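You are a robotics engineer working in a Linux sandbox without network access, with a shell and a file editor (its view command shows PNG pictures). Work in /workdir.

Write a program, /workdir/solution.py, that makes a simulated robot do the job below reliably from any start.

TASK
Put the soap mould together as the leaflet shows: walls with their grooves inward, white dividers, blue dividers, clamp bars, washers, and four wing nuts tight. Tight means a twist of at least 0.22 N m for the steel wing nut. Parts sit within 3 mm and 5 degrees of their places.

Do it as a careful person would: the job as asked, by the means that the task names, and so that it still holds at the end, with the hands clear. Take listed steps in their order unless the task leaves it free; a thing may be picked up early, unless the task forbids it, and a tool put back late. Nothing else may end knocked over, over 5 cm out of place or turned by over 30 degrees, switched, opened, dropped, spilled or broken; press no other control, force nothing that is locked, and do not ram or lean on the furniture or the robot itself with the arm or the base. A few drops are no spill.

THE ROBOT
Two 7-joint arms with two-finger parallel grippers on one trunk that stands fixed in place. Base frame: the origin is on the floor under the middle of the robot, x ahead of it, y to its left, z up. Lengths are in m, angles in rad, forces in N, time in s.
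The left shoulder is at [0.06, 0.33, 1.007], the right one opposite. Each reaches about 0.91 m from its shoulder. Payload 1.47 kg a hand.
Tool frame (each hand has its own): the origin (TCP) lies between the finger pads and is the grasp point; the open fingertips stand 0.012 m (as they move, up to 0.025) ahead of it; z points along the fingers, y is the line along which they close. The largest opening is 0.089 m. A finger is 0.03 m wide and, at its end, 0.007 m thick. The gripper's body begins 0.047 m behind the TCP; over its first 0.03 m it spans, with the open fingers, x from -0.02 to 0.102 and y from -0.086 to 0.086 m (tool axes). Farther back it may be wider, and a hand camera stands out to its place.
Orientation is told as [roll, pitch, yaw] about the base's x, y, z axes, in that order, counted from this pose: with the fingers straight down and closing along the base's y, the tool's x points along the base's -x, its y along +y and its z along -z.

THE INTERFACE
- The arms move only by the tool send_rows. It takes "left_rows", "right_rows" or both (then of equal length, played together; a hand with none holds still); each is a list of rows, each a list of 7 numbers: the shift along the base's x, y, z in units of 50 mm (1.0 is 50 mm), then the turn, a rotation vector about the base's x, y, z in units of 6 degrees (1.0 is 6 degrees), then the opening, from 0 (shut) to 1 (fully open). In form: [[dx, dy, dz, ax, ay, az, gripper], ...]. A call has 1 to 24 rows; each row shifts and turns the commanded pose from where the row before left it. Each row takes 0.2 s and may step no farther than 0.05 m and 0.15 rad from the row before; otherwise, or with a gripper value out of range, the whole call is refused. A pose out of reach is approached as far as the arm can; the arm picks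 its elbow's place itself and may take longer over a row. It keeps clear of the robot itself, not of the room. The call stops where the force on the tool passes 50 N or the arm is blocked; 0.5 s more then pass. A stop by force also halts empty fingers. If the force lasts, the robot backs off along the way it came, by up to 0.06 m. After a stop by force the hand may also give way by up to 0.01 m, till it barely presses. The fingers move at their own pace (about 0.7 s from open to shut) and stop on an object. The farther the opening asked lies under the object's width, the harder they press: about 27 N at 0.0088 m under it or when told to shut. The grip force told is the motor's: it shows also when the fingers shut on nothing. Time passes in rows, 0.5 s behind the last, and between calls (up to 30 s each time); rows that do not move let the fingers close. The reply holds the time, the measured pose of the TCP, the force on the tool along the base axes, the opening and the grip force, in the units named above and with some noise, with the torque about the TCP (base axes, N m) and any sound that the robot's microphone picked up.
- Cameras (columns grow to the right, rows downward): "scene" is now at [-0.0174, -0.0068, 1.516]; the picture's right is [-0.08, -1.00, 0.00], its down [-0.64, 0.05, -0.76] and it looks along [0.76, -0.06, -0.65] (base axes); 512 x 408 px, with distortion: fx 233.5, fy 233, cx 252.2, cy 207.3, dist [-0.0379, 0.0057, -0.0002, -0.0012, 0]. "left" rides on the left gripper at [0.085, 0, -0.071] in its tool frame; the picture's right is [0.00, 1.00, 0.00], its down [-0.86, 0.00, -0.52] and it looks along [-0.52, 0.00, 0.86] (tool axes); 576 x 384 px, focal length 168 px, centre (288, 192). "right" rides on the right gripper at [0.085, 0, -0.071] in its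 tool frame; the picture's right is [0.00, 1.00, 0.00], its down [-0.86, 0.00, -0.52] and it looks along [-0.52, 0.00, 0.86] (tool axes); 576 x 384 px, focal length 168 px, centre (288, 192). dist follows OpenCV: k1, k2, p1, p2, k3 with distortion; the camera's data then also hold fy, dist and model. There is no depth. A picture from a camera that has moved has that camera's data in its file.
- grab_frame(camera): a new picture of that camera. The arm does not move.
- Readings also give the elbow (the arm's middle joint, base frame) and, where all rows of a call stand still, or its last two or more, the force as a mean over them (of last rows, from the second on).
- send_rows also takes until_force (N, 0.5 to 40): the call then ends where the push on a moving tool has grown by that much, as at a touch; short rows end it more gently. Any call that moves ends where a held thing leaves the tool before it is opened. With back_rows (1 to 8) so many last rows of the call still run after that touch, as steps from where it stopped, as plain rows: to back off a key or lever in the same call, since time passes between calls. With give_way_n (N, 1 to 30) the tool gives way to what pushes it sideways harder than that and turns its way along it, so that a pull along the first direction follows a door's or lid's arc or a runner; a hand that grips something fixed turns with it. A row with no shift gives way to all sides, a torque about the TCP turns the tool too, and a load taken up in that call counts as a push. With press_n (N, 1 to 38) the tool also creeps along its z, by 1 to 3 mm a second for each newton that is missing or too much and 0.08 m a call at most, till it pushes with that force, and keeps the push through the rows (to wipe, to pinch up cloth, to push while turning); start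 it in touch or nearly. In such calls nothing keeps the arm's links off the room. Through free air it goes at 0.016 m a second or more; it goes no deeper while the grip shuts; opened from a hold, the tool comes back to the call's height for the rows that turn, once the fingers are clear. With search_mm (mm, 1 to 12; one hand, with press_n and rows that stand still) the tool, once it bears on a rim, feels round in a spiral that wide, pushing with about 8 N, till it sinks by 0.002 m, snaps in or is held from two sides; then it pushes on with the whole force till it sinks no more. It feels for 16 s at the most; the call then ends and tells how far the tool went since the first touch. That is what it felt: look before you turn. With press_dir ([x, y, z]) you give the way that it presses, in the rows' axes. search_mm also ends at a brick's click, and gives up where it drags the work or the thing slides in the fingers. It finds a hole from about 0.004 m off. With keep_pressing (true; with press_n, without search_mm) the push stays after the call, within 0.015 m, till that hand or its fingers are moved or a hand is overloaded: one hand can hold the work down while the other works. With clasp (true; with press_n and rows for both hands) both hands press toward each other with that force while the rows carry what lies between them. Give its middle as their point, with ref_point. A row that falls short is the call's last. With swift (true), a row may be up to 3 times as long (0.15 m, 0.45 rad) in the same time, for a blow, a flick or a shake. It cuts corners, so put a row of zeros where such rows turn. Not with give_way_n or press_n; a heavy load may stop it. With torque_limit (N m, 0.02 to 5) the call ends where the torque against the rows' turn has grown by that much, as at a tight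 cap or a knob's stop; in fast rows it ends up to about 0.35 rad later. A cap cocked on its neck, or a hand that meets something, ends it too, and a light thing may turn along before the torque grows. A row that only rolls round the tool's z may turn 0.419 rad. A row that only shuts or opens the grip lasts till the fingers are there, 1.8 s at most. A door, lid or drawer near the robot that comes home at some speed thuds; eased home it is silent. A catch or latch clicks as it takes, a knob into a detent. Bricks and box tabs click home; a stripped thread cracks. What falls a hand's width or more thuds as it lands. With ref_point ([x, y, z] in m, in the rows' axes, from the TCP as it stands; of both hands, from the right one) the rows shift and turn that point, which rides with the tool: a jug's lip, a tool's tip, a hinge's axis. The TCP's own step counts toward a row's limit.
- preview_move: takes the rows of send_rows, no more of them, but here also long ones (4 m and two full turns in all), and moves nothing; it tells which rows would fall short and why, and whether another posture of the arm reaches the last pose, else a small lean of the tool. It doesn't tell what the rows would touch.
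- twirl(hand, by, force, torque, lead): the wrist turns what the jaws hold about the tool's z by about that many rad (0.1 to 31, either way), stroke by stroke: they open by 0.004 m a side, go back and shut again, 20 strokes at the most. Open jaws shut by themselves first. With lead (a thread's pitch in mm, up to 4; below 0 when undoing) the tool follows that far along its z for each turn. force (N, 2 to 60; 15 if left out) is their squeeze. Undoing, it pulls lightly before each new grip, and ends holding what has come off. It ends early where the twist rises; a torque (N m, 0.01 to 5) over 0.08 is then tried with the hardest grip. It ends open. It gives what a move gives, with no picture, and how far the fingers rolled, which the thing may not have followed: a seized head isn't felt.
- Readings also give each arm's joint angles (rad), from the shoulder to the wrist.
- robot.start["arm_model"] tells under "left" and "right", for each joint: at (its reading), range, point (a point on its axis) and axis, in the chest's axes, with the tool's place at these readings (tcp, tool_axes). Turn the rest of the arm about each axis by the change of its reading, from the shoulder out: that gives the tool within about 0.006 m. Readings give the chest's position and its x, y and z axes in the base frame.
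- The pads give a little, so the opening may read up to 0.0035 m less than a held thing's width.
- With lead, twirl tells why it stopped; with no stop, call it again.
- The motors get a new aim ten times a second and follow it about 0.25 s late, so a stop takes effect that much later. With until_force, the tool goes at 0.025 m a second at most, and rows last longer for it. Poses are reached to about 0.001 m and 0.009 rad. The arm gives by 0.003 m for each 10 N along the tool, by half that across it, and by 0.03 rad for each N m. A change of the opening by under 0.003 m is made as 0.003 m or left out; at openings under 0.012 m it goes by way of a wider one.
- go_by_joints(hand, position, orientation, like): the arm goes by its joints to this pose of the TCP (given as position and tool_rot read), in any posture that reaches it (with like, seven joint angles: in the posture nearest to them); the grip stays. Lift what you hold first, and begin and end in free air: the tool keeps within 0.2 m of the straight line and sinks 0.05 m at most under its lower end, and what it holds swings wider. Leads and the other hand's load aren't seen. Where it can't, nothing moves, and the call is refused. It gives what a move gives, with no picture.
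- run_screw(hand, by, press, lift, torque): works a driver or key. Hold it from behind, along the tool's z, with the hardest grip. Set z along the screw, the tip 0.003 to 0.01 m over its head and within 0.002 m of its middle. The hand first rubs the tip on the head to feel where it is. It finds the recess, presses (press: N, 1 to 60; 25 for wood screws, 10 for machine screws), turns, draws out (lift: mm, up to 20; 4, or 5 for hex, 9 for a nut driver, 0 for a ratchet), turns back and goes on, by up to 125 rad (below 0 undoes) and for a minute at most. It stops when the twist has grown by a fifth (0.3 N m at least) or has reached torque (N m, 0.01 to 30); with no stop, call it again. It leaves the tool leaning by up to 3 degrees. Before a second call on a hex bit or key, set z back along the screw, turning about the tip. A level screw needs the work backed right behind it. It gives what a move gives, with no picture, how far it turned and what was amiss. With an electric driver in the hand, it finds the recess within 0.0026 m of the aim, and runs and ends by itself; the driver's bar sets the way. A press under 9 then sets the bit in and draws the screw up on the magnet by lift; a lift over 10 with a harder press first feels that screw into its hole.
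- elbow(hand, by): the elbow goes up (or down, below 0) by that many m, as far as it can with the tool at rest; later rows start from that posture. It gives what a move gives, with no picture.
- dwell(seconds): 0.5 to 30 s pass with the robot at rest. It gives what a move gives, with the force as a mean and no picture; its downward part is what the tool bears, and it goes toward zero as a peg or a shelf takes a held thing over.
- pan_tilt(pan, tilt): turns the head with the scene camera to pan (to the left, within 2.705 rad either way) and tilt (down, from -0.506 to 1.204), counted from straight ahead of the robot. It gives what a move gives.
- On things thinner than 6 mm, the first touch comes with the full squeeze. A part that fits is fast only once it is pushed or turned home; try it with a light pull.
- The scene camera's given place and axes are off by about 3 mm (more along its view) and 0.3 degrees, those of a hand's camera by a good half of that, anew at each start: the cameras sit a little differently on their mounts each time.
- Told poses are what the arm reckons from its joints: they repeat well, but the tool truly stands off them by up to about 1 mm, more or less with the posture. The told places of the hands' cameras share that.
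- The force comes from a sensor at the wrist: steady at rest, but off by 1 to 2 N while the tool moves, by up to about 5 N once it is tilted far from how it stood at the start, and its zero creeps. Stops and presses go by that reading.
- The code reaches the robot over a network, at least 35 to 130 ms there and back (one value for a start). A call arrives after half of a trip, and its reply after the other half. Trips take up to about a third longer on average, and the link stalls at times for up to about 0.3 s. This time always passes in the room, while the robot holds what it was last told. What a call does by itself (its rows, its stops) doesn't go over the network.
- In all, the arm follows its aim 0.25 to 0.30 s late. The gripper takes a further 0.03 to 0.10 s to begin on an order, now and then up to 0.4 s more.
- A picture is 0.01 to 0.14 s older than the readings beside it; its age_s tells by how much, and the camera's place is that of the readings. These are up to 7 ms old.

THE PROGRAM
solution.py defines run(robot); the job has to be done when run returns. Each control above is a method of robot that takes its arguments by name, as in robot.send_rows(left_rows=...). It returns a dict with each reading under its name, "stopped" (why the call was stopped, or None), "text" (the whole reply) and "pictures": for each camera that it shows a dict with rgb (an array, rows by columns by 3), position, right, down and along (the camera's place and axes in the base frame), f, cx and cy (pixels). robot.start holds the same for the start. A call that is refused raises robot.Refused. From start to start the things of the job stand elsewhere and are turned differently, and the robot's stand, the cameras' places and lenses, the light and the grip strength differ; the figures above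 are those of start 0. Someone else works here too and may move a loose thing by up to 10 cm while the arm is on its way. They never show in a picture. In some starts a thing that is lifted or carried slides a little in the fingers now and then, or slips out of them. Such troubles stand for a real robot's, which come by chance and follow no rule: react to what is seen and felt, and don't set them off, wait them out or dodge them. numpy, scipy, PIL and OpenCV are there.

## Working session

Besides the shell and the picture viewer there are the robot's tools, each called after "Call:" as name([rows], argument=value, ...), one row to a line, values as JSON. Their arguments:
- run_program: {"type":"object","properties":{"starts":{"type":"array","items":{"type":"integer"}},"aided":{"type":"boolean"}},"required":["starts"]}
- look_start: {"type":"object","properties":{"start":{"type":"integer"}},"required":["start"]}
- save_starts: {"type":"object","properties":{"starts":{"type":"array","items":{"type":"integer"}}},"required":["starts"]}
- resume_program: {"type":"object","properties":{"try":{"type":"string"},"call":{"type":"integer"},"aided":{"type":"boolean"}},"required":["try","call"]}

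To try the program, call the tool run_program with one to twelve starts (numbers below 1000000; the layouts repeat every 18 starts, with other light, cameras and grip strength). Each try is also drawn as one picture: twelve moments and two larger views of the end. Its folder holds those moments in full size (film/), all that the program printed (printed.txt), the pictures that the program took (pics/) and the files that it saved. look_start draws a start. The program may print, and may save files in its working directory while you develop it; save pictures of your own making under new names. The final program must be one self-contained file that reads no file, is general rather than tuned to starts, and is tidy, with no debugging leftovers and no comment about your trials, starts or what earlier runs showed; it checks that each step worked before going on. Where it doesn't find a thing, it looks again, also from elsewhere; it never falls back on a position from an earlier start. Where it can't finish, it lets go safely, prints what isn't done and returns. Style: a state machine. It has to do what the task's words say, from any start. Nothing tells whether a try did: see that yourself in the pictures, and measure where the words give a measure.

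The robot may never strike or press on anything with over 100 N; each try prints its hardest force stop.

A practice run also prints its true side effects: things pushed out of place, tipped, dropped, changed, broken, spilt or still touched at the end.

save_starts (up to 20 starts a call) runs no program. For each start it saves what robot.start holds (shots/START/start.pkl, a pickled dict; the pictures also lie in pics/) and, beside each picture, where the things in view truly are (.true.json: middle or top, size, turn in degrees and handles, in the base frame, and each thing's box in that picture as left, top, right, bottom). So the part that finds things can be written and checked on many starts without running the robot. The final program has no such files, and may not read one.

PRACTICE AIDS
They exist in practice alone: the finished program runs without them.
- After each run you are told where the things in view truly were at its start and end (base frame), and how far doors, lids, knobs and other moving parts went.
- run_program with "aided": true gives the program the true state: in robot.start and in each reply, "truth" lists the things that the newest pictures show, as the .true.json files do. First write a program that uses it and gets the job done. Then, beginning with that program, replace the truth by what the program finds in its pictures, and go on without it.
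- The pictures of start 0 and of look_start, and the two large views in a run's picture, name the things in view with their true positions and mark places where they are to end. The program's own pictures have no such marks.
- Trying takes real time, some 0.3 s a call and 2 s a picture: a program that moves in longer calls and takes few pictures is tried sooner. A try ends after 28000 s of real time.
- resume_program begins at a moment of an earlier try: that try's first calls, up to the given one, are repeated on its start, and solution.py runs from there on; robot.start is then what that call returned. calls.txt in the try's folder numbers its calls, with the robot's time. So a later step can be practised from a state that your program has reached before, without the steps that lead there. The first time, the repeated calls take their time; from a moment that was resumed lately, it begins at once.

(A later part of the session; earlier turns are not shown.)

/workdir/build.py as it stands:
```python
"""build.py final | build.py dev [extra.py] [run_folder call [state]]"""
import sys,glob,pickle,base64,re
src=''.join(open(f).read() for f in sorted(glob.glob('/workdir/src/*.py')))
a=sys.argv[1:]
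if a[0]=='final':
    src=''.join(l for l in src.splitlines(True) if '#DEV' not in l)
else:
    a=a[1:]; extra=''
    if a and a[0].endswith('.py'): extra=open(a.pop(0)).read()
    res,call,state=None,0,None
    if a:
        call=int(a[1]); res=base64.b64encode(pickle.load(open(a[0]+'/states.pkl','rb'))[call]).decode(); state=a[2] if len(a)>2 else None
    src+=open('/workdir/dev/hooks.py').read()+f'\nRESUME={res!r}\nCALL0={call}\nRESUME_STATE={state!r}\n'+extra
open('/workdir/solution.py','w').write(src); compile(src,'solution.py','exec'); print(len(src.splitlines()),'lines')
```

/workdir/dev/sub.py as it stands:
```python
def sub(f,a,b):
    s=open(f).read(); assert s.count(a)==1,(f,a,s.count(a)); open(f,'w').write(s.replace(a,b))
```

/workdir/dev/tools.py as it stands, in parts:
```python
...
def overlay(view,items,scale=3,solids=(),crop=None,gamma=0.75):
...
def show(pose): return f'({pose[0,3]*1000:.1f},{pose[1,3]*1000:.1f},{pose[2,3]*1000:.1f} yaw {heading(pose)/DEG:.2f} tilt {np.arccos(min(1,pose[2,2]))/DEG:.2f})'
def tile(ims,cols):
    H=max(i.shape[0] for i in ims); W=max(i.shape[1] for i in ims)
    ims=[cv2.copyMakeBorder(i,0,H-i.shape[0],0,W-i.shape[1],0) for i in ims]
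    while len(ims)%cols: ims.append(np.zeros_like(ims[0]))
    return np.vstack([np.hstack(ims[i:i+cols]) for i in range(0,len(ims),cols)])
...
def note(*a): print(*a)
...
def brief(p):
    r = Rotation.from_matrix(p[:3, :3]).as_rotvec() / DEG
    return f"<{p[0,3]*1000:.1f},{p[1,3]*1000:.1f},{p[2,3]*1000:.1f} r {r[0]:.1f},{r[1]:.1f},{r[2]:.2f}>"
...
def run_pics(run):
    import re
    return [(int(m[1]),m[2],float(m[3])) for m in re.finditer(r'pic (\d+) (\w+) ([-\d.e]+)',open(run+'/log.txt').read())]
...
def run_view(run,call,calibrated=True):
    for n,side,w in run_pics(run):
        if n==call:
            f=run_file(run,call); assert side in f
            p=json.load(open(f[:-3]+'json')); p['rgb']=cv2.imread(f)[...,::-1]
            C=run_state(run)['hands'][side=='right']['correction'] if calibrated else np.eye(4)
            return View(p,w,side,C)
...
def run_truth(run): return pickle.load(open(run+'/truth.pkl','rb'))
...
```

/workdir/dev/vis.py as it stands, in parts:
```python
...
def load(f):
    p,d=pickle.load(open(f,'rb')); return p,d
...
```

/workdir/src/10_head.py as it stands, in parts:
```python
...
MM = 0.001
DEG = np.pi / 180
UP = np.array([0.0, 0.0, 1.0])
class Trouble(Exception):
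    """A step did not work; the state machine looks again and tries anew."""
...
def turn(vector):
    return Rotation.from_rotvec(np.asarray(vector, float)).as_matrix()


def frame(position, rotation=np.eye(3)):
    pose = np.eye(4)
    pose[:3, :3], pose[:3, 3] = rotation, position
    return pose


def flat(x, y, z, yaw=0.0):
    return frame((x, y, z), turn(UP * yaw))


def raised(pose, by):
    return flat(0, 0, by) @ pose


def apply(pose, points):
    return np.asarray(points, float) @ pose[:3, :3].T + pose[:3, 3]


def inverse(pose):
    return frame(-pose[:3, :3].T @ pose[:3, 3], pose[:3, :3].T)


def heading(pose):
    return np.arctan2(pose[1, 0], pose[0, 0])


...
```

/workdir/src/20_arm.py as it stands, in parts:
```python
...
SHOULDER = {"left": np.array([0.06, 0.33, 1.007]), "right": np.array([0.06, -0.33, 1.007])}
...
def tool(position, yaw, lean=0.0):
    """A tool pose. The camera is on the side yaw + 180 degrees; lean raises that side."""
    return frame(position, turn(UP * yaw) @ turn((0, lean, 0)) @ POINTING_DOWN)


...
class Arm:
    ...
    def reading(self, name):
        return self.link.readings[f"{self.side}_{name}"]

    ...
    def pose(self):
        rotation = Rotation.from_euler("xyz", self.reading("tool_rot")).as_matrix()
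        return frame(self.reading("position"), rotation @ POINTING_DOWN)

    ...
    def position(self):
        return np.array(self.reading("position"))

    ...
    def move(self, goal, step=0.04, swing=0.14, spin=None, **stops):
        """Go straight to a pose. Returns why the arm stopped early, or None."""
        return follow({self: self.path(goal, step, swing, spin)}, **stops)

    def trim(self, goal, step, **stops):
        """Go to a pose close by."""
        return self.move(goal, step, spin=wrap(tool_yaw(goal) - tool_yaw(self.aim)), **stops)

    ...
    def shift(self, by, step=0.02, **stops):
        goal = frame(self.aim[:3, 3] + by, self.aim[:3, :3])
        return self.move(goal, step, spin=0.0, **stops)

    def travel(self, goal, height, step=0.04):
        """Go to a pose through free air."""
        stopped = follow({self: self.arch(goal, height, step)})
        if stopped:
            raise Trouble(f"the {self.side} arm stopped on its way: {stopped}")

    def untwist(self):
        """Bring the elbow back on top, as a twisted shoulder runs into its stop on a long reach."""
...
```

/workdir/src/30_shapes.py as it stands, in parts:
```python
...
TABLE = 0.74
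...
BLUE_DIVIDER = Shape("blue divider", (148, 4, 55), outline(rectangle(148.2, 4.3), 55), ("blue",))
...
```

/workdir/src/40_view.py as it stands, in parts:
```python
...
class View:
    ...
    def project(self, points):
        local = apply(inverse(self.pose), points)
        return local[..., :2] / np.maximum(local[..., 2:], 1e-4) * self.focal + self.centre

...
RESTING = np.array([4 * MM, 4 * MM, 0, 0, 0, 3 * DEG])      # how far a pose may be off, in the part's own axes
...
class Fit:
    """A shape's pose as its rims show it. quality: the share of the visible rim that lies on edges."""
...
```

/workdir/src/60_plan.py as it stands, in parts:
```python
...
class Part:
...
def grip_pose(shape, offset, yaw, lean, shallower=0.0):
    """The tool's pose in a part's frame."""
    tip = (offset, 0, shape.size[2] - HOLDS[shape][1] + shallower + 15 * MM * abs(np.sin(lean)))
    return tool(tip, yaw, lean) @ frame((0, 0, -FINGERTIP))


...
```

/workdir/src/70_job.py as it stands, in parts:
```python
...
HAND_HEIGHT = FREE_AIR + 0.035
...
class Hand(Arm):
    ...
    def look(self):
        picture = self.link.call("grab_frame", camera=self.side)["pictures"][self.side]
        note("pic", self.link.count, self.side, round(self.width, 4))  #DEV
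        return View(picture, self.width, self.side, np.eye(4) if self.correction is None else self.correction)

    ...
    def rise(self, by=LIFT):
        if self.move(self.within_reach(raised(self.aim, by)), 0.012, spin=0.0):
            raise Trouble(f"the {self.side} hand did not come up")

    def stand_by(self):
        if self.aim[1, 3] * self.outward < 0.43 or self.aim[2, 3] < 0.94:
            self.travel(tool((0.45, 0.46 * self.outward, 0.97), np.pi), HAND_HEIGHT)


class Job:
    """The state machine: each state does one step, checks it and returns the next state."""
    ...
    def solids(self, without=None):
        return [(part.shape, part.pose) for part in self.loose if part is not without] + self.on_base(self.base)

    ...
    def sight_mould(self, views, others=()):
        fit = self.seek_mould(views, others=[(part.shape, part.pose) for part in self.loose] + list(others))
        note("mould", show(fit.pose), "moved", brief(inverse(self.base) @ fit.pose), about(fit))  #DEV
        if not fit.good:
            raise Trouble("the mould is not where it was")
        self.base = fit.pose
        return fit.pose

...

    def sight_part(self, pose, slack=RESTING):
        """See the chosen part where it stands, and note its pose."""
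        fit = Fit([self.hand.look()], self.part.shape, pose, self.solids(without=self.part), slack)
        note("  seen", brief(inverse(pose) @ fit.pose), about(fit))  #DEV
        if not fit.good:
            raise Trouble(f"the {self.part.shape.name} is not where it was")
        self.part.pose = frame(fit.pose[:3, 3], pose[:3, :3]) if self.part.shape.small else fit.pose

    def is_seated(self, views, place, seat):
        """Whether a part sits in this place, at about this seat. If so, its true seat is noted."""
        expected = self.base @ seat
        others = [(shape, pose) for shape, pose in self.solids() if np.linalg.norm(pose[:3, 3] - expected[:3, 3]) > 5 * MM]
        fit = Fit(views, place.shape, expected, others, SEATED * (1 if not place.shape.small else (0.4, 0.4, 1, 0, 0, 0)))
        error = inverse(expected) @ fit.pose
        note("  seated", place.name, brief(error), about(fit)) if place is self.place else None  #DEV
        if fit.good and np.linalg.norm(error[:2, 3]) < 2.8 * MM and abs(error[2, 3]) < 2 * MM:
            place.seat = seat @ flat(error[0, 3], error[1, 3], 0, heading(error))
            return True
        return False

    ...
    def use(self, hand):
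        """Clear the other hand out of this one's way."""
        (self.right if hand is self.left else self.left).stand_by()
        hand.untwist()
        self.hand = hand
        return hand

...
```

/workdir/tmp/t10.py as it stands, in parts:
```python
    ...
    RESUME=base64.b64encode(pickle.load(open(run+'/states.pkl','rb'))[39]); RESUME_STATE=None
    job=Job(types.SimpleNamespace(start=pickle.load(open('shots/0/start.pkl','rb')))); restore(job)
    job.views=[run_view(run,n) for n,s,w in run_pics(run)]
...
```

```bash
cd /workdir && python - <<'E'
exec(open('dev/sub.py').read())
f='src/70_job.py'
sub(f,'''    def sight_part(self, pose, slack=RESTING):
        """See the chosen part where it stands, and note its pose."""
        fit = Fit([self.hand.look()], self.part.shape, pose, self.solids(without=self.part), slack)
''','''    def sight_part(self, pose, slack=RESTING):
        """See the chosen part where it stands, and note its pose."""
        view, fits = self.hand.look(), []
        for aside in (0, 3, -3, 6, -6):
            fits.append(Fit([view], self.part.shape, pose @ flat(0, aside * MM, 0), self.solids(without=self.part), slack))
            if fits[-1].merit > 0.8:
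                break
        fit = max(fits, key=lambda fit: fit.merit)
''')
sub(f,'''        if not fit.good:
            raise Trouble("the mould is not where it was")''','''        if min(fit.shares) < 0.2:
            raise Trouble("the mould is not where it was")''')
sub(f,"abs(error[2, 3]) < 2 * MM:","abs(error[2, 3]) < (3.5 if place.shape.small else 2) * MM:")
import pickle
s=pickle.load(open('shots/0/start.pkl','rb'))
for side in ('left','right'):
    m=s['arm_model'][side]
    print(side, type(m), m if not isinstance(m,dict) else {k:v for k,v in m.items()})
E
ls; ls -d 020*; cat dev/e4.py
```

```text
left <class 'dict'> {'at': [0.68417, -0.25621, -0.24888, 2.16316, -0.06632, 1.22801, -2.67646], 'range': [[-3.05433, 3.05433], [-2.02458, 2.05949], [-3.05433, 3.05433], [-0.05236, 3.15905], [-3.05433, 3.05433], [-1.65806, 3.10669], [-3.05433, 3.05433]], 'point': [[0.06, 0.33, 0.0], [0.06, 0.33, 0.0], [0.0025, 0.3769, 0.2834], [0.0488, 0.3558, 0.2963], [0.3626, 0.204, 0.254], [0.3626, 0.204, 0.254], [0.4305, 0.1699, 0.1569]], 'axis': [[0.0, 0.0, -1.0], [0.6321, 0.7749, 0.0], [0.1964, -0.1602, -0.9674], [0.4279, 0.9017, -0.0624], [-0.8416, 0.4227, 0.3363], [0.4488, 0.8936, -0.0001], [0.0003, -0.0001, 1.0]], 'slides': [False, False, False, False, False, False, False], 'tcp': [0.4304, 0.1699, 0.0071], 'tool_axes': [[-1.0, 0.0003, 0.0003], [0.0003, 1.0, 0.0001], [-0.0003, 0.0001, -1.0]]}
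right <class 'dict'> {'at': [1.35595, -0.6428, -0.74805, 2.05408, -0.41923, 1.58703, -2.43142], 'range': [[-3.05433, 3.05433], [-2.02458, 2.05949], [-3.05433, 3.05433], [-0.05236, 3.15905], [-3.05433, 3.05433], [-1.65806, 3.10669], [-3.05433, 3.05433]], 'point': [[0.06, -0.33, 0.0], [0.06, -0.33, 0.0], [0.0226, -0.5016, 0.2345], [0.064, -0.4791, 0.2576], [0.3435, -0.2808, 0.3342], [0.3435, -0.2808, 0.3342], [0.4012, -0.2311, 0.2373]], 'axis': [[0.0, 0.0, 1.0], [-0.977, 0.2132, 0.0], [-0.1278, -0.5856, 0.8005], [-0.6001, 0.6882, 0.4077], [0.7586, 0.6514, 0.0171], [-0.6515, 0.7587, 0.0008], [0.0001, 0.0012, -1.0]], 'slides': [False, False, False, False, False, False, False], 'tcp': [0.4012, -0.231, 0.0875], 'tool_axes': [[-1.0, 0.0007, -0.0001], [0.0007, 1.0, 0.0012], [0.0001, 0.0012, -1.0]]}
build.py
dev
lg
mont.py
pics
runs
shots
solution.py
src
start0
tmp
up.py
def run(robot):
    b=Bot(robot); h='right'
    b.move('left',[0.45,0.4,0.95],ori())
    cp,cR=b.pose(h); cmd=[cp,cR]
    def go(p,R,tag,step=0.045,**k):
        d=np.array(p)-cmd[0]; w=Rot.from_matrix(R@cmd[1].T).as_rotvec()
        n=int(max(1,np.ceil(np.linalg.norm(d)/step),np.ceil(np.linalg.norm(w)/0.14)))
        b.send(h,[[*map(float,d/n/0.05),*map(float,w/n/np.radians(6)),0.3]]*n,**k)
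        cmd[0]=np.array(p,float); cmd[1]=R
        rep(tag)
    def rep(tag):
        q,Q=b.pose(h)
        print(f'{tag:12s}',b.last['time'],'res mm',np.round((q-cmd[0])*1e3,1),'deg',np.round(np.degrees(Rot.from_matrix(Q@cmd[1].T).as_rotvec()),2),b.last['stopped'])
    def still(tag='still'):
        b.send(h,[[0,0,0,0,0,0,0.3]]); rep(tag)
    rng=np.random.default_rng(0)
    for i in range(4):
        p=np.array([0.55,-0.08,0.95])+rng.uniform(-1,1,3)*[0.04,0.1,0.01]; R=ori(rng.uniform(-120,-30))
        go(p,R,'far'); still(); still()
        for k in range(3):
            p=p-[0,0,0.01]; go(p,R,'down10'); 
        for k in range(2):
            p=p-[0,0,0.01]; go(p,R,'down10 uf',step=0.002,until_force=5)
        still()
        for k in range(3):
            go(p+[0,0,0.03],R,'up30'); go(p,R,'back'); 
        still()
        for k in range(2):
            go(p+[0.0045,0.0045,0],R,'side'); go(p,R,'back')
        for k in range(2):
            b.last=robot.go_by_joints(hand=h,position=[float(x) for x in p],orientation=[float(x) for x in Rot.from_matrix(R@R0).as_euler('xyz')]); rep('joints'); still()
            go(p+[0,0,0.0001],R,'tiny')
        print()
    # fast roll about the tool axis
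    go([0.55,-0.1,0.95],ori(20),'far')
    for k in range(2):
        for sg in (-1,1):
            b.send(h,[[0,0,0,0,0,sg*3.75,0.3]]*12); cmd[1]=Rot.from_euler('z',sg*270,degrees=True).as_matrix()@cmd[1]; rep('roll270'); print(b.last['text'].split('right_joint')[1].split('chest')[0]); still()ls: cannot access '020*': No such file or directory
```

```bash
cd /workdir && cat > /tmp/v1.py <<'E'
exec(open('/workdir/dev/tools.py').read())
ims=[]
for run,call in (('020_start57',377),('020_start58',190),('020_start59',118),('020_start65',71)):
    P=[p for p in run_pics(run) if p[0]>call][:12]
    print(run,[p[:2] for p in P])
    T=run_truth(run)
    for k in (P[0][0],):
        pass
    seen={}
    for n,_,_ in P:
        for t in T[n][0]: seen[(t['name'],tuple(np.round(t['centre'],3)))]=t
    for t in seen.values():
        if t.get('tilt',0)>3: print('  ',t)
E
python /tmp/v1.py
```

```text
Traceback (most recent call last):
  File "/tmp/v1.py", line 4, in <module>
    P=[p for p in run_pics(run) if p[0]>call][:12]
                  ~~~~~~~~^^^^^
  File "<string>", line 35, in run_pics
FileNotFoundError: [Errno 2] No such file or directory: '020_start57/log.txt'
```

```bash
cd /workdir && sed -i "s#for run,call in (#for run,call in ((('runs/'+a),b) for a,b in (#; s#('020_start65',71)):#('020_start65',71))):#" /tmp/v1.py && python /tmp/v1.py; cat lg; ls runs | tail -15; du -sh runs; df -h /workdir | tail -1
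```

```text
runs/020_start57 [(380, 'left'), (381, 'right'), (383, 'left'), (384, 'right'), (386, 'left'), (387, 'right'), (389, 'left'), (390, 'right'), (393, 'left'), (395, 'left'), (400, 'right'), (402, 'right')]
   {'name': 'short blue divider', 'centre': [0.586, -0.189, 0.742], 'size': [0.148, 0.004, 0.055], 'yaw': 1.0, 'tilt': 90, 'foot_top_z': [0.74, 0.744]}
runs/020_start58 [(195, 'left'), (196, 'right'), (198, 'left'), (199, 'right'), (201, 'left'), (202, 'right'), (204, 'left'), (205, 'right'), (208, 'left'), (210, 'left'), (213, 'right'), (215, 'right')]
   {'name': 'long white divider', 'centre': [0.74, -0.317, 0.778], 'size': [0.194, 0.004, 0.055], 'yaw': 26.0, 'tilt': 52, 'foot_top_z': [0.759, 0.796]}
   {'name': 'long white divider', 'centre': [0.751, -0.337, 0.775], 'size': [0.194, 0.004, 0.055], 'yaw': 26.0, 'tilt': 7, 'foot_top_z': [0.748, 0.803]}
runs/020_start59 [(121, 'left'), (122, 'right'), (124, 'left'), (125, 'right'), (127, 'left'), (128, 'right'), (130, 'left'), (131, 'right'), (134, 'left'), (136, 'left'), (141, 'right'), (143, 'right')]
   {'name': 'long mould wall', 'centre': [0.689, 0.143, 0.76], 'size': [0.268, 0.02, 0.045], 'yaw': 172.0, 'tilt': 61, 'foot_top_z': [0.74, 0.779]}
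runs/020_start65 [(76, 'left'), (77, 'right'), (79, 'left'), (80, 'right'), (82, 'left'), (83, 'right'), (85, 'left'), (86, 'right'), (89, 'left'), (91, 'left'), (94, 'right'), (96, 'right')]
   {'name': 'clamp bar', 'centre': [0.475, -0.04, 0.756], 'size': [0.196, 0.032, 0.015], 'yaw': -99.0, 'tilt': 90, 'foot_top_z': [0.74, 0.772]}
#!/bin/bash
# lg RUN [tail]
grep -v ' pic \|found\|STATE' runs/$1*/log.txt | sed 's/stopped in row \([0-9]*\) ([a-z]* hand): the force on the tool changed by as much as was asked; the commanded pose now lies on the row.s line, as far along as the tool got/touch@\1/' | cut -c1-${W:-200} | tail -${2:-60}
019_start51
019_start52
019_start53
020_start54
020_start55
020_start56
020_start57
020_start58
020_start59
020_start60
020_start61
020_start62
020_start63
020_start64
020_start65
2.2G	runs
/dev/vda        252G  3.7G   78G   5% /
```

```bash
cd /workdir && cat > /tmp/v2.py <<'E'
exec(open('/workdir/dev/tools.py').read())
ims=[]
for run,call,c in (('020_start57',377,(0.586,-0.189,0.742)),('020_start58',190,(0.74,-0.317,0.778)),('020_start59',118,(0.689,0.143,0.76)),('020_start65',71,(0.475,-0.04,0.756))):
    run='runs/'+run
    V=[run_view(run,p[0]) for p in run_pics(run) if p[0]>call][:12]
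    V.sort(key=lambda v:np.linalg.norm(v.pose[:2,3]-c[:2]))
    for v in V[:2]:
        u=v.project(np.array([c]))[0]; x=int(np.clip(u[0]-130,0,576-260)); y=int(np.clip(u[1]-90,0,384-180))
        ims.append(overlay(v,[],3,crop=(x,y,x+260,y+180),gamma=0.85))
cv2.imwrite('/tmp/a.png',tile(ims,2))
E
python /tmp/v2.py
```

```text
(no output)
```

View /tmp/a.png

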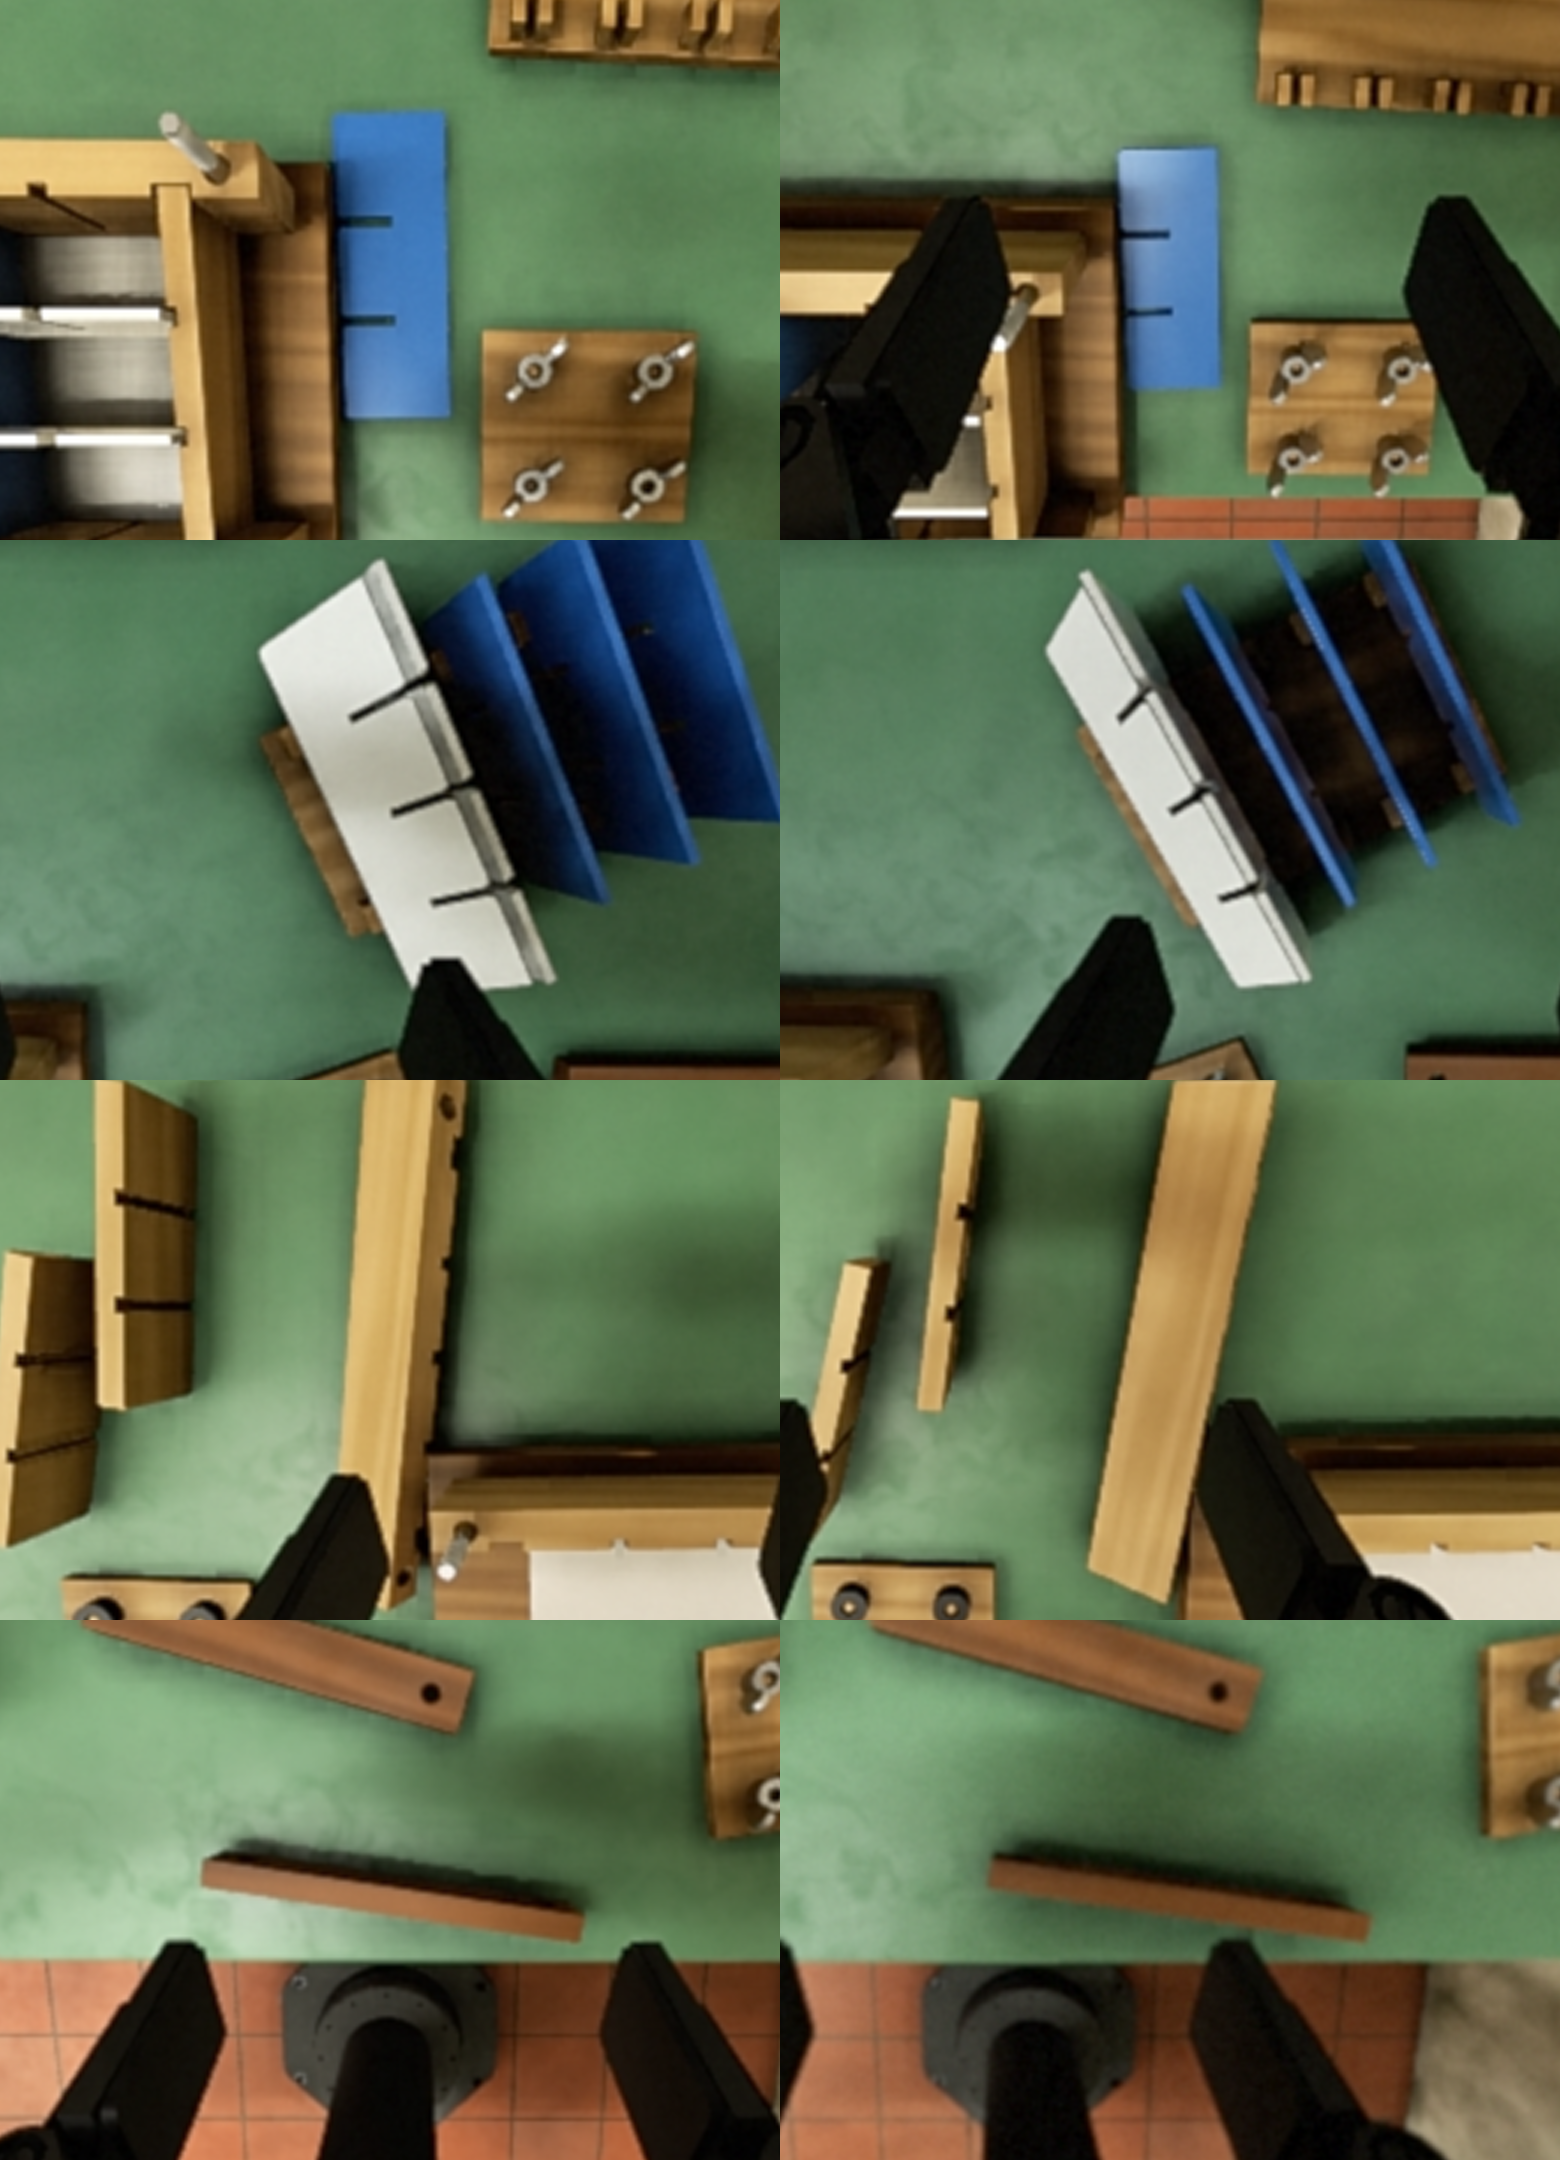

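```bash
cd /workdir && cat > dev/h1.py <<'E'
def _test(self):
    A, B = self.right, self.left
    def truth(hand):
        hand.look(); T=_TRUTH[self.link.count][0]
        note("truth", [(t['centre'],t['yaw'],t['tilt']) for t in T if 'blue' in t['name']])
    self.use(A)
    for w in (0.089, 0.068, 0.055, 0.045, 0.032, 0.0):
        A.opening = w
        A.travel(tool((0.68, -0.10, 0.775), np.pi), 0.80 if w < 0.089 else HAND_HEIGHT)
        A.grip(w)
        s = A.shift(-0.03*UP, 0.001, until_force=4)
        note("touch", w, round(A.width,4), s is not None, round((A.position[2]-TABLE)/MM,2), A.force)
    A.travel(tool((0.586, -0.192, 0.79), np.pi), HAND_HEIGHT)
    truth(A)
    s = A.shift(-0.03*UP, 0.002, until_force=3)
    note("on part", round((A.position[2]-TABLE)/MM,2), A.force)
    s = A.shift(np.array([0.05,-0.008,0]), 0.005, press_n=4)
    note("dragged", s, A.position*1000, A.force)
    A.aim = A.pose
    A.rise(0.04)
    truth(A)
    t=[t for t in _TRUTH[self.link.count][0] if 'blue' in t['name'] and t['tilt']>45][0]
    mid = flat(*t['centre'], t['yaw']*DEG)
    part = mid @ frame((0,0,0), turn((np.pi/2,0,0))) @ flat(0,0,-0.0275)
    A.opening = 0.068
    g = mid @ tool((0.04,0,0.03), np.pi)
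    A.travel(g, 0.82)
    s = A.shift(-0.02*UP, 0.001, until_force=4)
    note("down", s is not None, round((A.position[2]-TABLE)/MM,2), A.force)
    A.shift(0.0035*UP)
    A.grip(0.0)
    note("gripped", round(A.width,4), round((A.position[2]-TABLE)/MM,2), A.force)
    held = inverse(A.pose) @ part
    A.rise(0.06)
    note("lifted", round(A.width,4), A.force)
    truth(A)
    spot = np.array([0.60, 0.0, 0.97])
    bearing = np.arctan2(*(spot - SHOULDER[A.side])[1::-1])
    top = held[:3,2]     # in tool frame
    yaw = bearing - np.sign(top[1]) * np.pi/2
    lying = tool(spot, yaw)
    A.travel(lying, 0.92)
    note("lying", A.reading("joint angles"), round(A.width,4))
    axis = np.cross([np.cos(bearing), np.sin(bearing), 0], UP)
    up = frame(spot, turn(axis*np.pi/2) @ lying[:3,:3])
    s = A.move(up, spin=0.0)
    note("presented", s, A.reading("joint angles"), round(A.width,4), brief(inverse(up) @ A.pose), A.reading("elbow"))
    pose = A.pose @ held
    note("part", show(pose), pose[:3,2])
    pose = flat(*pose[:3,3], heading(pose))
    away = -np.sign(apply(inverse(pose), A.position)[0])
    grip = grip_pose(BLUE_DIVIDER, away*0.006, np.pi if away>0 else 0, 0)
    B.untwist(); B.opening = 0.043
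    B.travel(raised(pose @ grip, 0.08), 1.08)
    note("B above", B.reading("joint angles"), brief(inverse(raised(pose @ grip, 0.08)) @ B.pose))
    truth(B)
    self.hand, self.part = B, Part(BLUE_DIVIDER, pose)
    self.sight_part(pose)
    B.opening = 0.017
    s = B.trim(raised(self.part.pose @ grip, 0.039), 0.008)
    note("B low", s, brief(inverse(raised(self.part.pose @ grip, 0.039)) @ B.pose))
    self.sight_part(self.part.pose)
    s = B.trim(self.part.pose @ grip, 0.005, until_force=5)
    note("B down", s, brief(inverse(self.part.pose @ grip) @ B.pose), B.force)
    B.grip(0.0)
    note("B gripped", round(B.width,4), B.force, A.force)
    self.link.call("grab_frame", camera="scene")
    A.grip(0.075)
    s = A.shift(-0.05*A.aim[:3,2])
    note("A back", s, B.force)
    truth(A)
    s = A.move(frame(A.aim[:3,3]-0.08*A.aim[:3,2], lying[:3,:3]), spin=0.0)
    note("A down", s, A.reading("joint angles"))
    A.stand_by()
    truth(B)
    raise SystemExit
Job.test=_test
def run(robot):
    try: Job(robot).run()
    except SystemExit: pass
Job.recover=lambda self: (_ for _ in ()).throw(SystemExit)
E
python build.py dev dev/h1.py runs/020_start57 377 test
```

```text
1528 lines
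```

Call:
resume_program(try="020_start57", call=377, aided=true)

```text
start 57: the program ran to its end; ended at 786 s after 34 calls; force stops 0; side effects: none; picture: runs/021_start57/film.png
truly, at the start (base frame, m): mould base middle [0.742, -0.047, 0.789], turned -90.0 degrees; long mould wall middle [0.727, 0.161, 0.762], turned 176.0 degrees; short mould wall middle [0.731, 0.271, 0.762], turned 179.0 degrees; clamp bar middle [0.49, 0.004, 0.747], turned -94.0 degrees; long mould wall middle [0.655, 0.218, 0.762], turned 176.0 degrees; short mould wall middle [0.867, 0.323, 0.762], turned -169.0 degrees; clamp bar middle [0.568, -0.019, 0.747], turned -88.0 degrees; long white divider middle [0.745, -0.264, 0.775], turned -3.0 degrees; long white divider middle [0.743, -0.304, 0.775], turned -3.0 degrees; short blue divider middle [0.741, -0.344, 0.775], turned -3.0 degrees; short blue divider middle [0.739, -0.384, 0.775], turned -3.0 degrees; short blue divider middle [0.737, -0.424, 0.775], turned -3.0 degrees; thick washer middle [0.528, 0.343, 0.752], turned -76.0 degrees; thick washer middle [0.584, 0.358, 0.752], turned -76.0 degrees; thick washer middle [0.542, 0.285, 0.752], turned -76.0 degrees; thick washer middle [0.599, 0.299, 0.752], turned -76.0 degrees
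truly, at the end (base frame, m): mould base middle [0.541, -0.016, 0.789], turned -86.0 degrees; long mould wall middle [0.462, -0.021, 0.782], turned -85.0 degrees; short mould wall middle [0.55, -0.115, 0.782], turned 4.0 degrees; clamp bar middle [0.5, -0.53, 0.747], turned 90.0 degrees; long mould wall middle [0.621, -0.01, 0.782], turned 95.0 degrees; short mould wall middle [0.534, 0.084, 0.782], turned -176.0 degrees; clamp bar middle [0.582, -0.53, 0.747], turned 90.0 degrees; long white divider middle [0.518, -0.017, 0.787], turned 95.0 degrees; long white divider middle [0.566, -0.013, 0.787], turned 95.0 degrees; short blue divider middle [0.538, 0.033, 0.787], turned 4.0 degrees; short blue divider middle [0.542, -0.015, 0.787], turned 4.0 degrees; short blue divider middle [0.634, -0.196, 0.742], turned 0.0 degrees; thick washer middle [0.528, 0.343, 0.752], turned -76.0 degrees; thick washer middle [0.584, 0.358, 0.752], turned -76.0 degrees; thick washer middle [0.542, 0.285, 0.752], turned -76.0 degrees; thick washer middle [0.599, 0.299, 0.752], turned -76.0 degrees
Setback: the left arm stopped on its way: out of reach.
```

```bash
cd /workdir && W=250 ./lg 021_start57; tail -3 runs/021_start57/trace.txt | cut -c1-900
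```

```text
[381 723s] touch 0.089 0.0889 True 12.2 [-0.1, 0.8, 0.9]
[384 730s] touch 0.068 0.0683 True 19.1 [-0.1, 0.9, 0.7]
[387 736s] touch 0.055 0.0554 True 21.7 [0.0, 1.0, 0.7]
[390 742s] touch 0.045 0.0452 True 23.4 [-0.2, 0.8, 0.8]
[393 748s] touch 0.032 0.0324 True 24.7 [-0.3, 0.8, 0.8]
[396 754s] touch 0.0 0.0 True 24.4 [-0.2, 0.9, 0.7]
[398 757s] truth [([0.53, 0.038, 0.787], 0.0, 0), ([0.53, -0.011, 0.787], 0.0, 0), ([0.586, -0.189, 0.742], 1.0, 90)]
[399 761s] on part 28.3 [0.0, 1.1, 0.5]
[400 764s] dragged None [635.8, -199.1, 768.2] [-1.4, 1.2, 4.4]
[402 765s] truth [([0.538, 0.033, 0.787], 4.0, 0), ([0.542, -0.015, 0.787], 4.0, 0), ([0.634, -0.196, 0.742], 0.0, 90)]
[404 769s] down True 24.9 [-0.1, 1.2, 0.1]
[406 772s] gripped 0.0 29.4 [0.0, 1.0, -0.1]
[407 773s] lifted 0.0 [0.2, 1.4, -0.2]
[408 773s] truth [([0.538, 0.033, 0.787], 4.0, 0), ([0.542, -0.015, 0.787], 4.0, 0), ([0.634, -0.196, 0.742], 0.0, 90)]
[409 778s] lying [0.281, 0.618, 0.408, 1.22, -0.237, 1.347, -1.443] 0.0
[410 781s] presented None [1.066, 0.778, -0.621, 2.215, 0.044, -1.302, -1.164] 0.0 <0.6,0.2,0.0 r -0.0,0.1,-0.11> [0.201, -0.1379, 1.1859]
[410 781s] part (643.9,-19.3,942.0 121.39) [0.0, -0.0, 1.0]
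[411 786s] TROUBLE the left arm stopped on its way: out of reach
409 send_rows {'right_rows': 20} => time: 778.0 | left_position: [0.4494, 0.4608, 0.9698] | left_tool_rot: [0.002, 0.0, -3.14] | left_contact_force: [-0.4, 0.1, -0.7] | left_ft_torque: [0.0, -0.04, 0.02] | left_width: 0.0889 | left_gripper_force: 0.0 | left_joint angles: [0.133, -0.215, -0.431, 2.239, -0.098, 1.1, -0.243] | left_elbow: [0.0471, 0.354, 1.3032] | right_position: [0.6001, 0.0003, 0.97] | right_tool_rot: [0.004, 0.002, -1.024] | right_contact_force: [0.0, 0.9, 0.1] | right_ft_torque: [-0.14, 0.01, 0.01] | right_width: 0.0 | right_gripper_force: 20.3 | right_joint angles: [0.281, 0.618, 0.408, 1.22, -0.237, 1.347, -1.443] | right_elbow: [0.2549, -0.252, 1.2178] | right joints allow a turn about the tool's z of: [4.712, -1.745] | chest position: [-0.0001, -0.0001, 1.0069] | chest axes: [[1.0, 0.0, 0.0], [0.0, 1.0, 0.0], [0.0, 0.0, 1.0]] | head pan, tilt: [-0.106, 0.827]
410 send_rows {'right_rows': 12} => time: 781.3 | left_position: [0.4494, 0.4608, 0.9698] | left_tool_rot: [0.002, 0.0, -3.14] | left_contact_force: [-0.4, -0.3, -0.6] | left_ft_torque: [0.05, -0.05, 0.02] | left_width: 0.0889 | left_gripper_force: 0.1 | left_joint angles: [0.133, -0.215, -0.429, 2.241, -0.098, 1.1, -0.243] | left_elbow: [0.0471, 0.354, 1.3032] | right_position: [0.5997, 0.0005, 0.9702] | right_tool_rot: [1.571, -0.002, -1.021] | right_contact_force: [-1.3, 0.4, -0.6] | right_ft_torque: [0.06, -0.08, -0.12] | right_width: 0.0 | right_gripper_force: 20.6 | right_joint angles: [1.066, 0.778, -0.621, 2.215, 0.044, -1.302, -1.164] | right_elbow: [0.201, -0.1379, 1.1859] | right joints allow a turn about the tool's z of: [6.283, -3.491] | chest position: [-0.0001, -0.0001, 1.0069] | chest axes: [[1.0, 0.0, 0.0], [0.0,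 1.0, 0.0], [0.0, 0.0, 1.0]] | head pan, tilt: [-0.106, 0.8
411 send_rows {'left_rows': 19} => time: 785.6 | left_position: [0.61, -0.0016, 1.0772] | left_tool_rot: [0.0, 0.0, 2.117] | left_contact_force: [-0.5, 0.2, 0.3] | left_ft_torque: [-0.03, -0.05, 0.01] | left_width: 0.0429 | left_gripper_force: 0.0 | left_joint angles: [0.539, 0.883, 0.016, 0.4, -0.012, 1.859, -0.478] | left_elbow: [0.283, 0.196, 1.1522] | left hand out of reach, approached as far as the arm can: row 17 (row 17: the arm is stretched; short by 0.007 m and 0.0 rad) | right_position: [0.6002, 0.0007, 0.9698] | right_tool_rot: [1.571, -0.004, -1.023] | right_contact_force: [-1.3, 0.8, -0.7] | right_ft_torque: [0.06, -0.09, -0.17] | right_width: 0.0 | right_gripper_force: 19.5 | right_joint angles: [1.065, 0.78, -0.618, 2.213, 0.045, -1.302, -1.164] | right_elbow: [0.2011, -0.1378, 1.1851] | left joints allow a turn about the tool's z of: [2.618, -3.665] | chest position: [-0.
```

```bash
cd /workdir && python - <<'E'
exec(open('dev/sub.py').read())
f='dev/h1.py'
s=open(f).read()
a=s.index("    for w in (0.089"); b=s.index("    A.travel(tool((0.586")
s=s[:a]+"    A.opening=0.0\n"+s[b:]
s=s.replace("np.array([0.05,-0.008,0])","np.array([0.065,0.0,0])").replace("np.array([0.60, 0.0, 0.97])","np.array([0.52, 0.06, 0.95])").replace("0.0035*UP","0.003*UP").replace("A.travel(g, 0.82)","A.travel(g, 0.86)").replace("grip, 0.08), 1.08)","grip, 0.08), 1.06)")
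open(f,'w').write(s)
E
python build.py dev dev/h1.py runs/020_start57 377 test
```

```text
1523 lines
```

Call:
resume_program(try="020_start57", call=377, aided=true)

```text
start 57: the program ran to its end; ended at 715 s after 1 calls; force stops 1, the hardest at 92 N; side effects: loaf cross2 is still touched; picture: runs/022_start57/film.png
truly, at the start (base frame, m): mould base middle [0.742, -0.047, 0.789], turned -90.0 degrees; long mould wall middle [0.727, 0.161, 0.762], turned 176.0 degrees; short mould wall middle [0.731, 0.271, 0.762], turned 179.0 degrees; clamp bar middle [0.49, 0.004, 0.747], turned -94.0 degrees; long mould wall middle [0.655, 0.218, 0.762], turned 176.0 degrees; short mould wall middle [0.867, 0.323, 0.762], turned -169.0 degrees; clamp bar middle [0.568, -0.019, 0.747], turned -88.0 degrees; long white divider middle [0.745, -0.264, 0.775], turned -3.0 degrees; long white divider middle [0.743, -0.304, 0.775], turned -3.0 degrees; short blue divider middle [0.741, -0.344, 0.775], turned -3.0 degrees; short blue divider middle [0.739, -0.384, 0.775], turned -3.0 degrees; short blue divider middle [0.737, -0.424, 0.775], turned -3.0 degrees; thick washer middle [0.528, 0.343, 0.752], turned -76.0 degrees; thick washer middle [0.584, 0.358, 0.752], turned -76.0 degrees; thick washer middle [0.542, 0.285, 0.752], turned -76.0 degrees; thick washer middle [0.599, 0.299, 0.752], turned -76.0 degrees
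truly, at the end (base frame, m): mould base middle [0.539, -0.03, 0.789], turned -95.0 degrees; long mould wall middle [0.459, -0.022, 0.782], turned -95.0 degrees; short mould wall middle [0.531, -0.129, 0.782], turned -5.0 degrees; clamp bar middle [0.5, -0.53, 0.747], turned 90.0 degrees; long mould wall middle [0.619, -0.037, 0.782], turned 85.0 degrees; short mould wall middle [0.548, 0.07, 0.782], turned 175.0 degrees; clamp bar middle [0.582, -0.53, 0.747], turned 90.0 degrees; long white divider middle [0.515, -0.027, 0.787], turned 85.0 degrees; long white divider middle [0.563, -0.031, 0.787], turned 85.0 degrees; short blue divider middle [0.544, 0.019, 0.787], turned -5.0 degrees; short blue divider middle [0.54, -0.029, 0.787], turned -5.0 degrees; short blue divider middle [0.569, -0.15, 0.817], turned 1.0 degrees; thick washer middle [0.528, 0.343, 0.752], turned -76.0 degrees; thick washer middle [0.584, 0.358, 0.752], turned -76.0 degrees; thick washer middle [0.542, 0.285, 0.752], turned -76.0 degrees; thick washer middle [0.599, 0.299, 0.752], turned -76.0 degrees
Setback: the right arm stopped on its way: stopped in row 8 (right hand): the force on the tool passed its limit at 92 N (the readings are from after the stop); the commanded pose is now the measured one.
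```

```bash
cd /workdir && W=250 ./lg 022_start57; tail -1 runs/022_start57/trace.txt | cut -c1-1200
```

```text
[378 715s]   stop: stopped in row 8 (right hand): the force on the tool passed its limit at 92 N (the readings are from after the stop); the commanded pose is now the measured one
[378 715s] TROUBLE the right arm stopped on its way: stopped in row 8 (right hand): the force on the tool passed its limit at 92 N (the readings are from after the stop); the commanded pose is now the measured one
378 send_rows {'right_rows': 8} => time: 715.3 | left_position: [0.4493, 0.4609, 0.9699] | left_tool_rot: [0.002, 0.0, -3.14] | left_contact_force: [0.0, -0.2, -0.1] | left_ft_torque: [0.04, 0.0, 0.03] | left_width: 0.0889 | left_gripper_force: 0.0 | left_joint angles: [0.134, -0.215, -0.431, 2.239, -0.098, 1.1, -0.243] | left_elbow: [0.0471, 0.354, 1.3032] | right_position: [0.5727, -0.1495, 0.8224] | right_tool_rot: [0.002, 0.035, -3.128] | right_contact_force: [-4.6, 1.8, 2.9] | right_ft_torque: [-0.12, -0.02, 0.06] | right_width: 0.0039 | right_gripper_force: 25.5 | right_joint angles: [0.393, 0.405, -0.052, 1.957, 0.01, 0.747, 0.323] | right_elbow: [0.2121, -0.27, 1.2559] | right joints allow a turn about the tool's z of: [3.316, -4.014] | chest position: [-0.0002, -0.0001, 1.0069] | chest axes: [[1.0, 0.0, 0.0001], [0.0, 1.0, 0.0], [-0.0001, 0.0, 1.0]] | head pan, tilt: [-0.106, 0.827] | stops so far: 1, the hardest at 92 N | stopped in row 8 (right hand): the force on the tool passed its limit at 92 N (the readings are from after the stop); the commanded pose is now the measured one
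```

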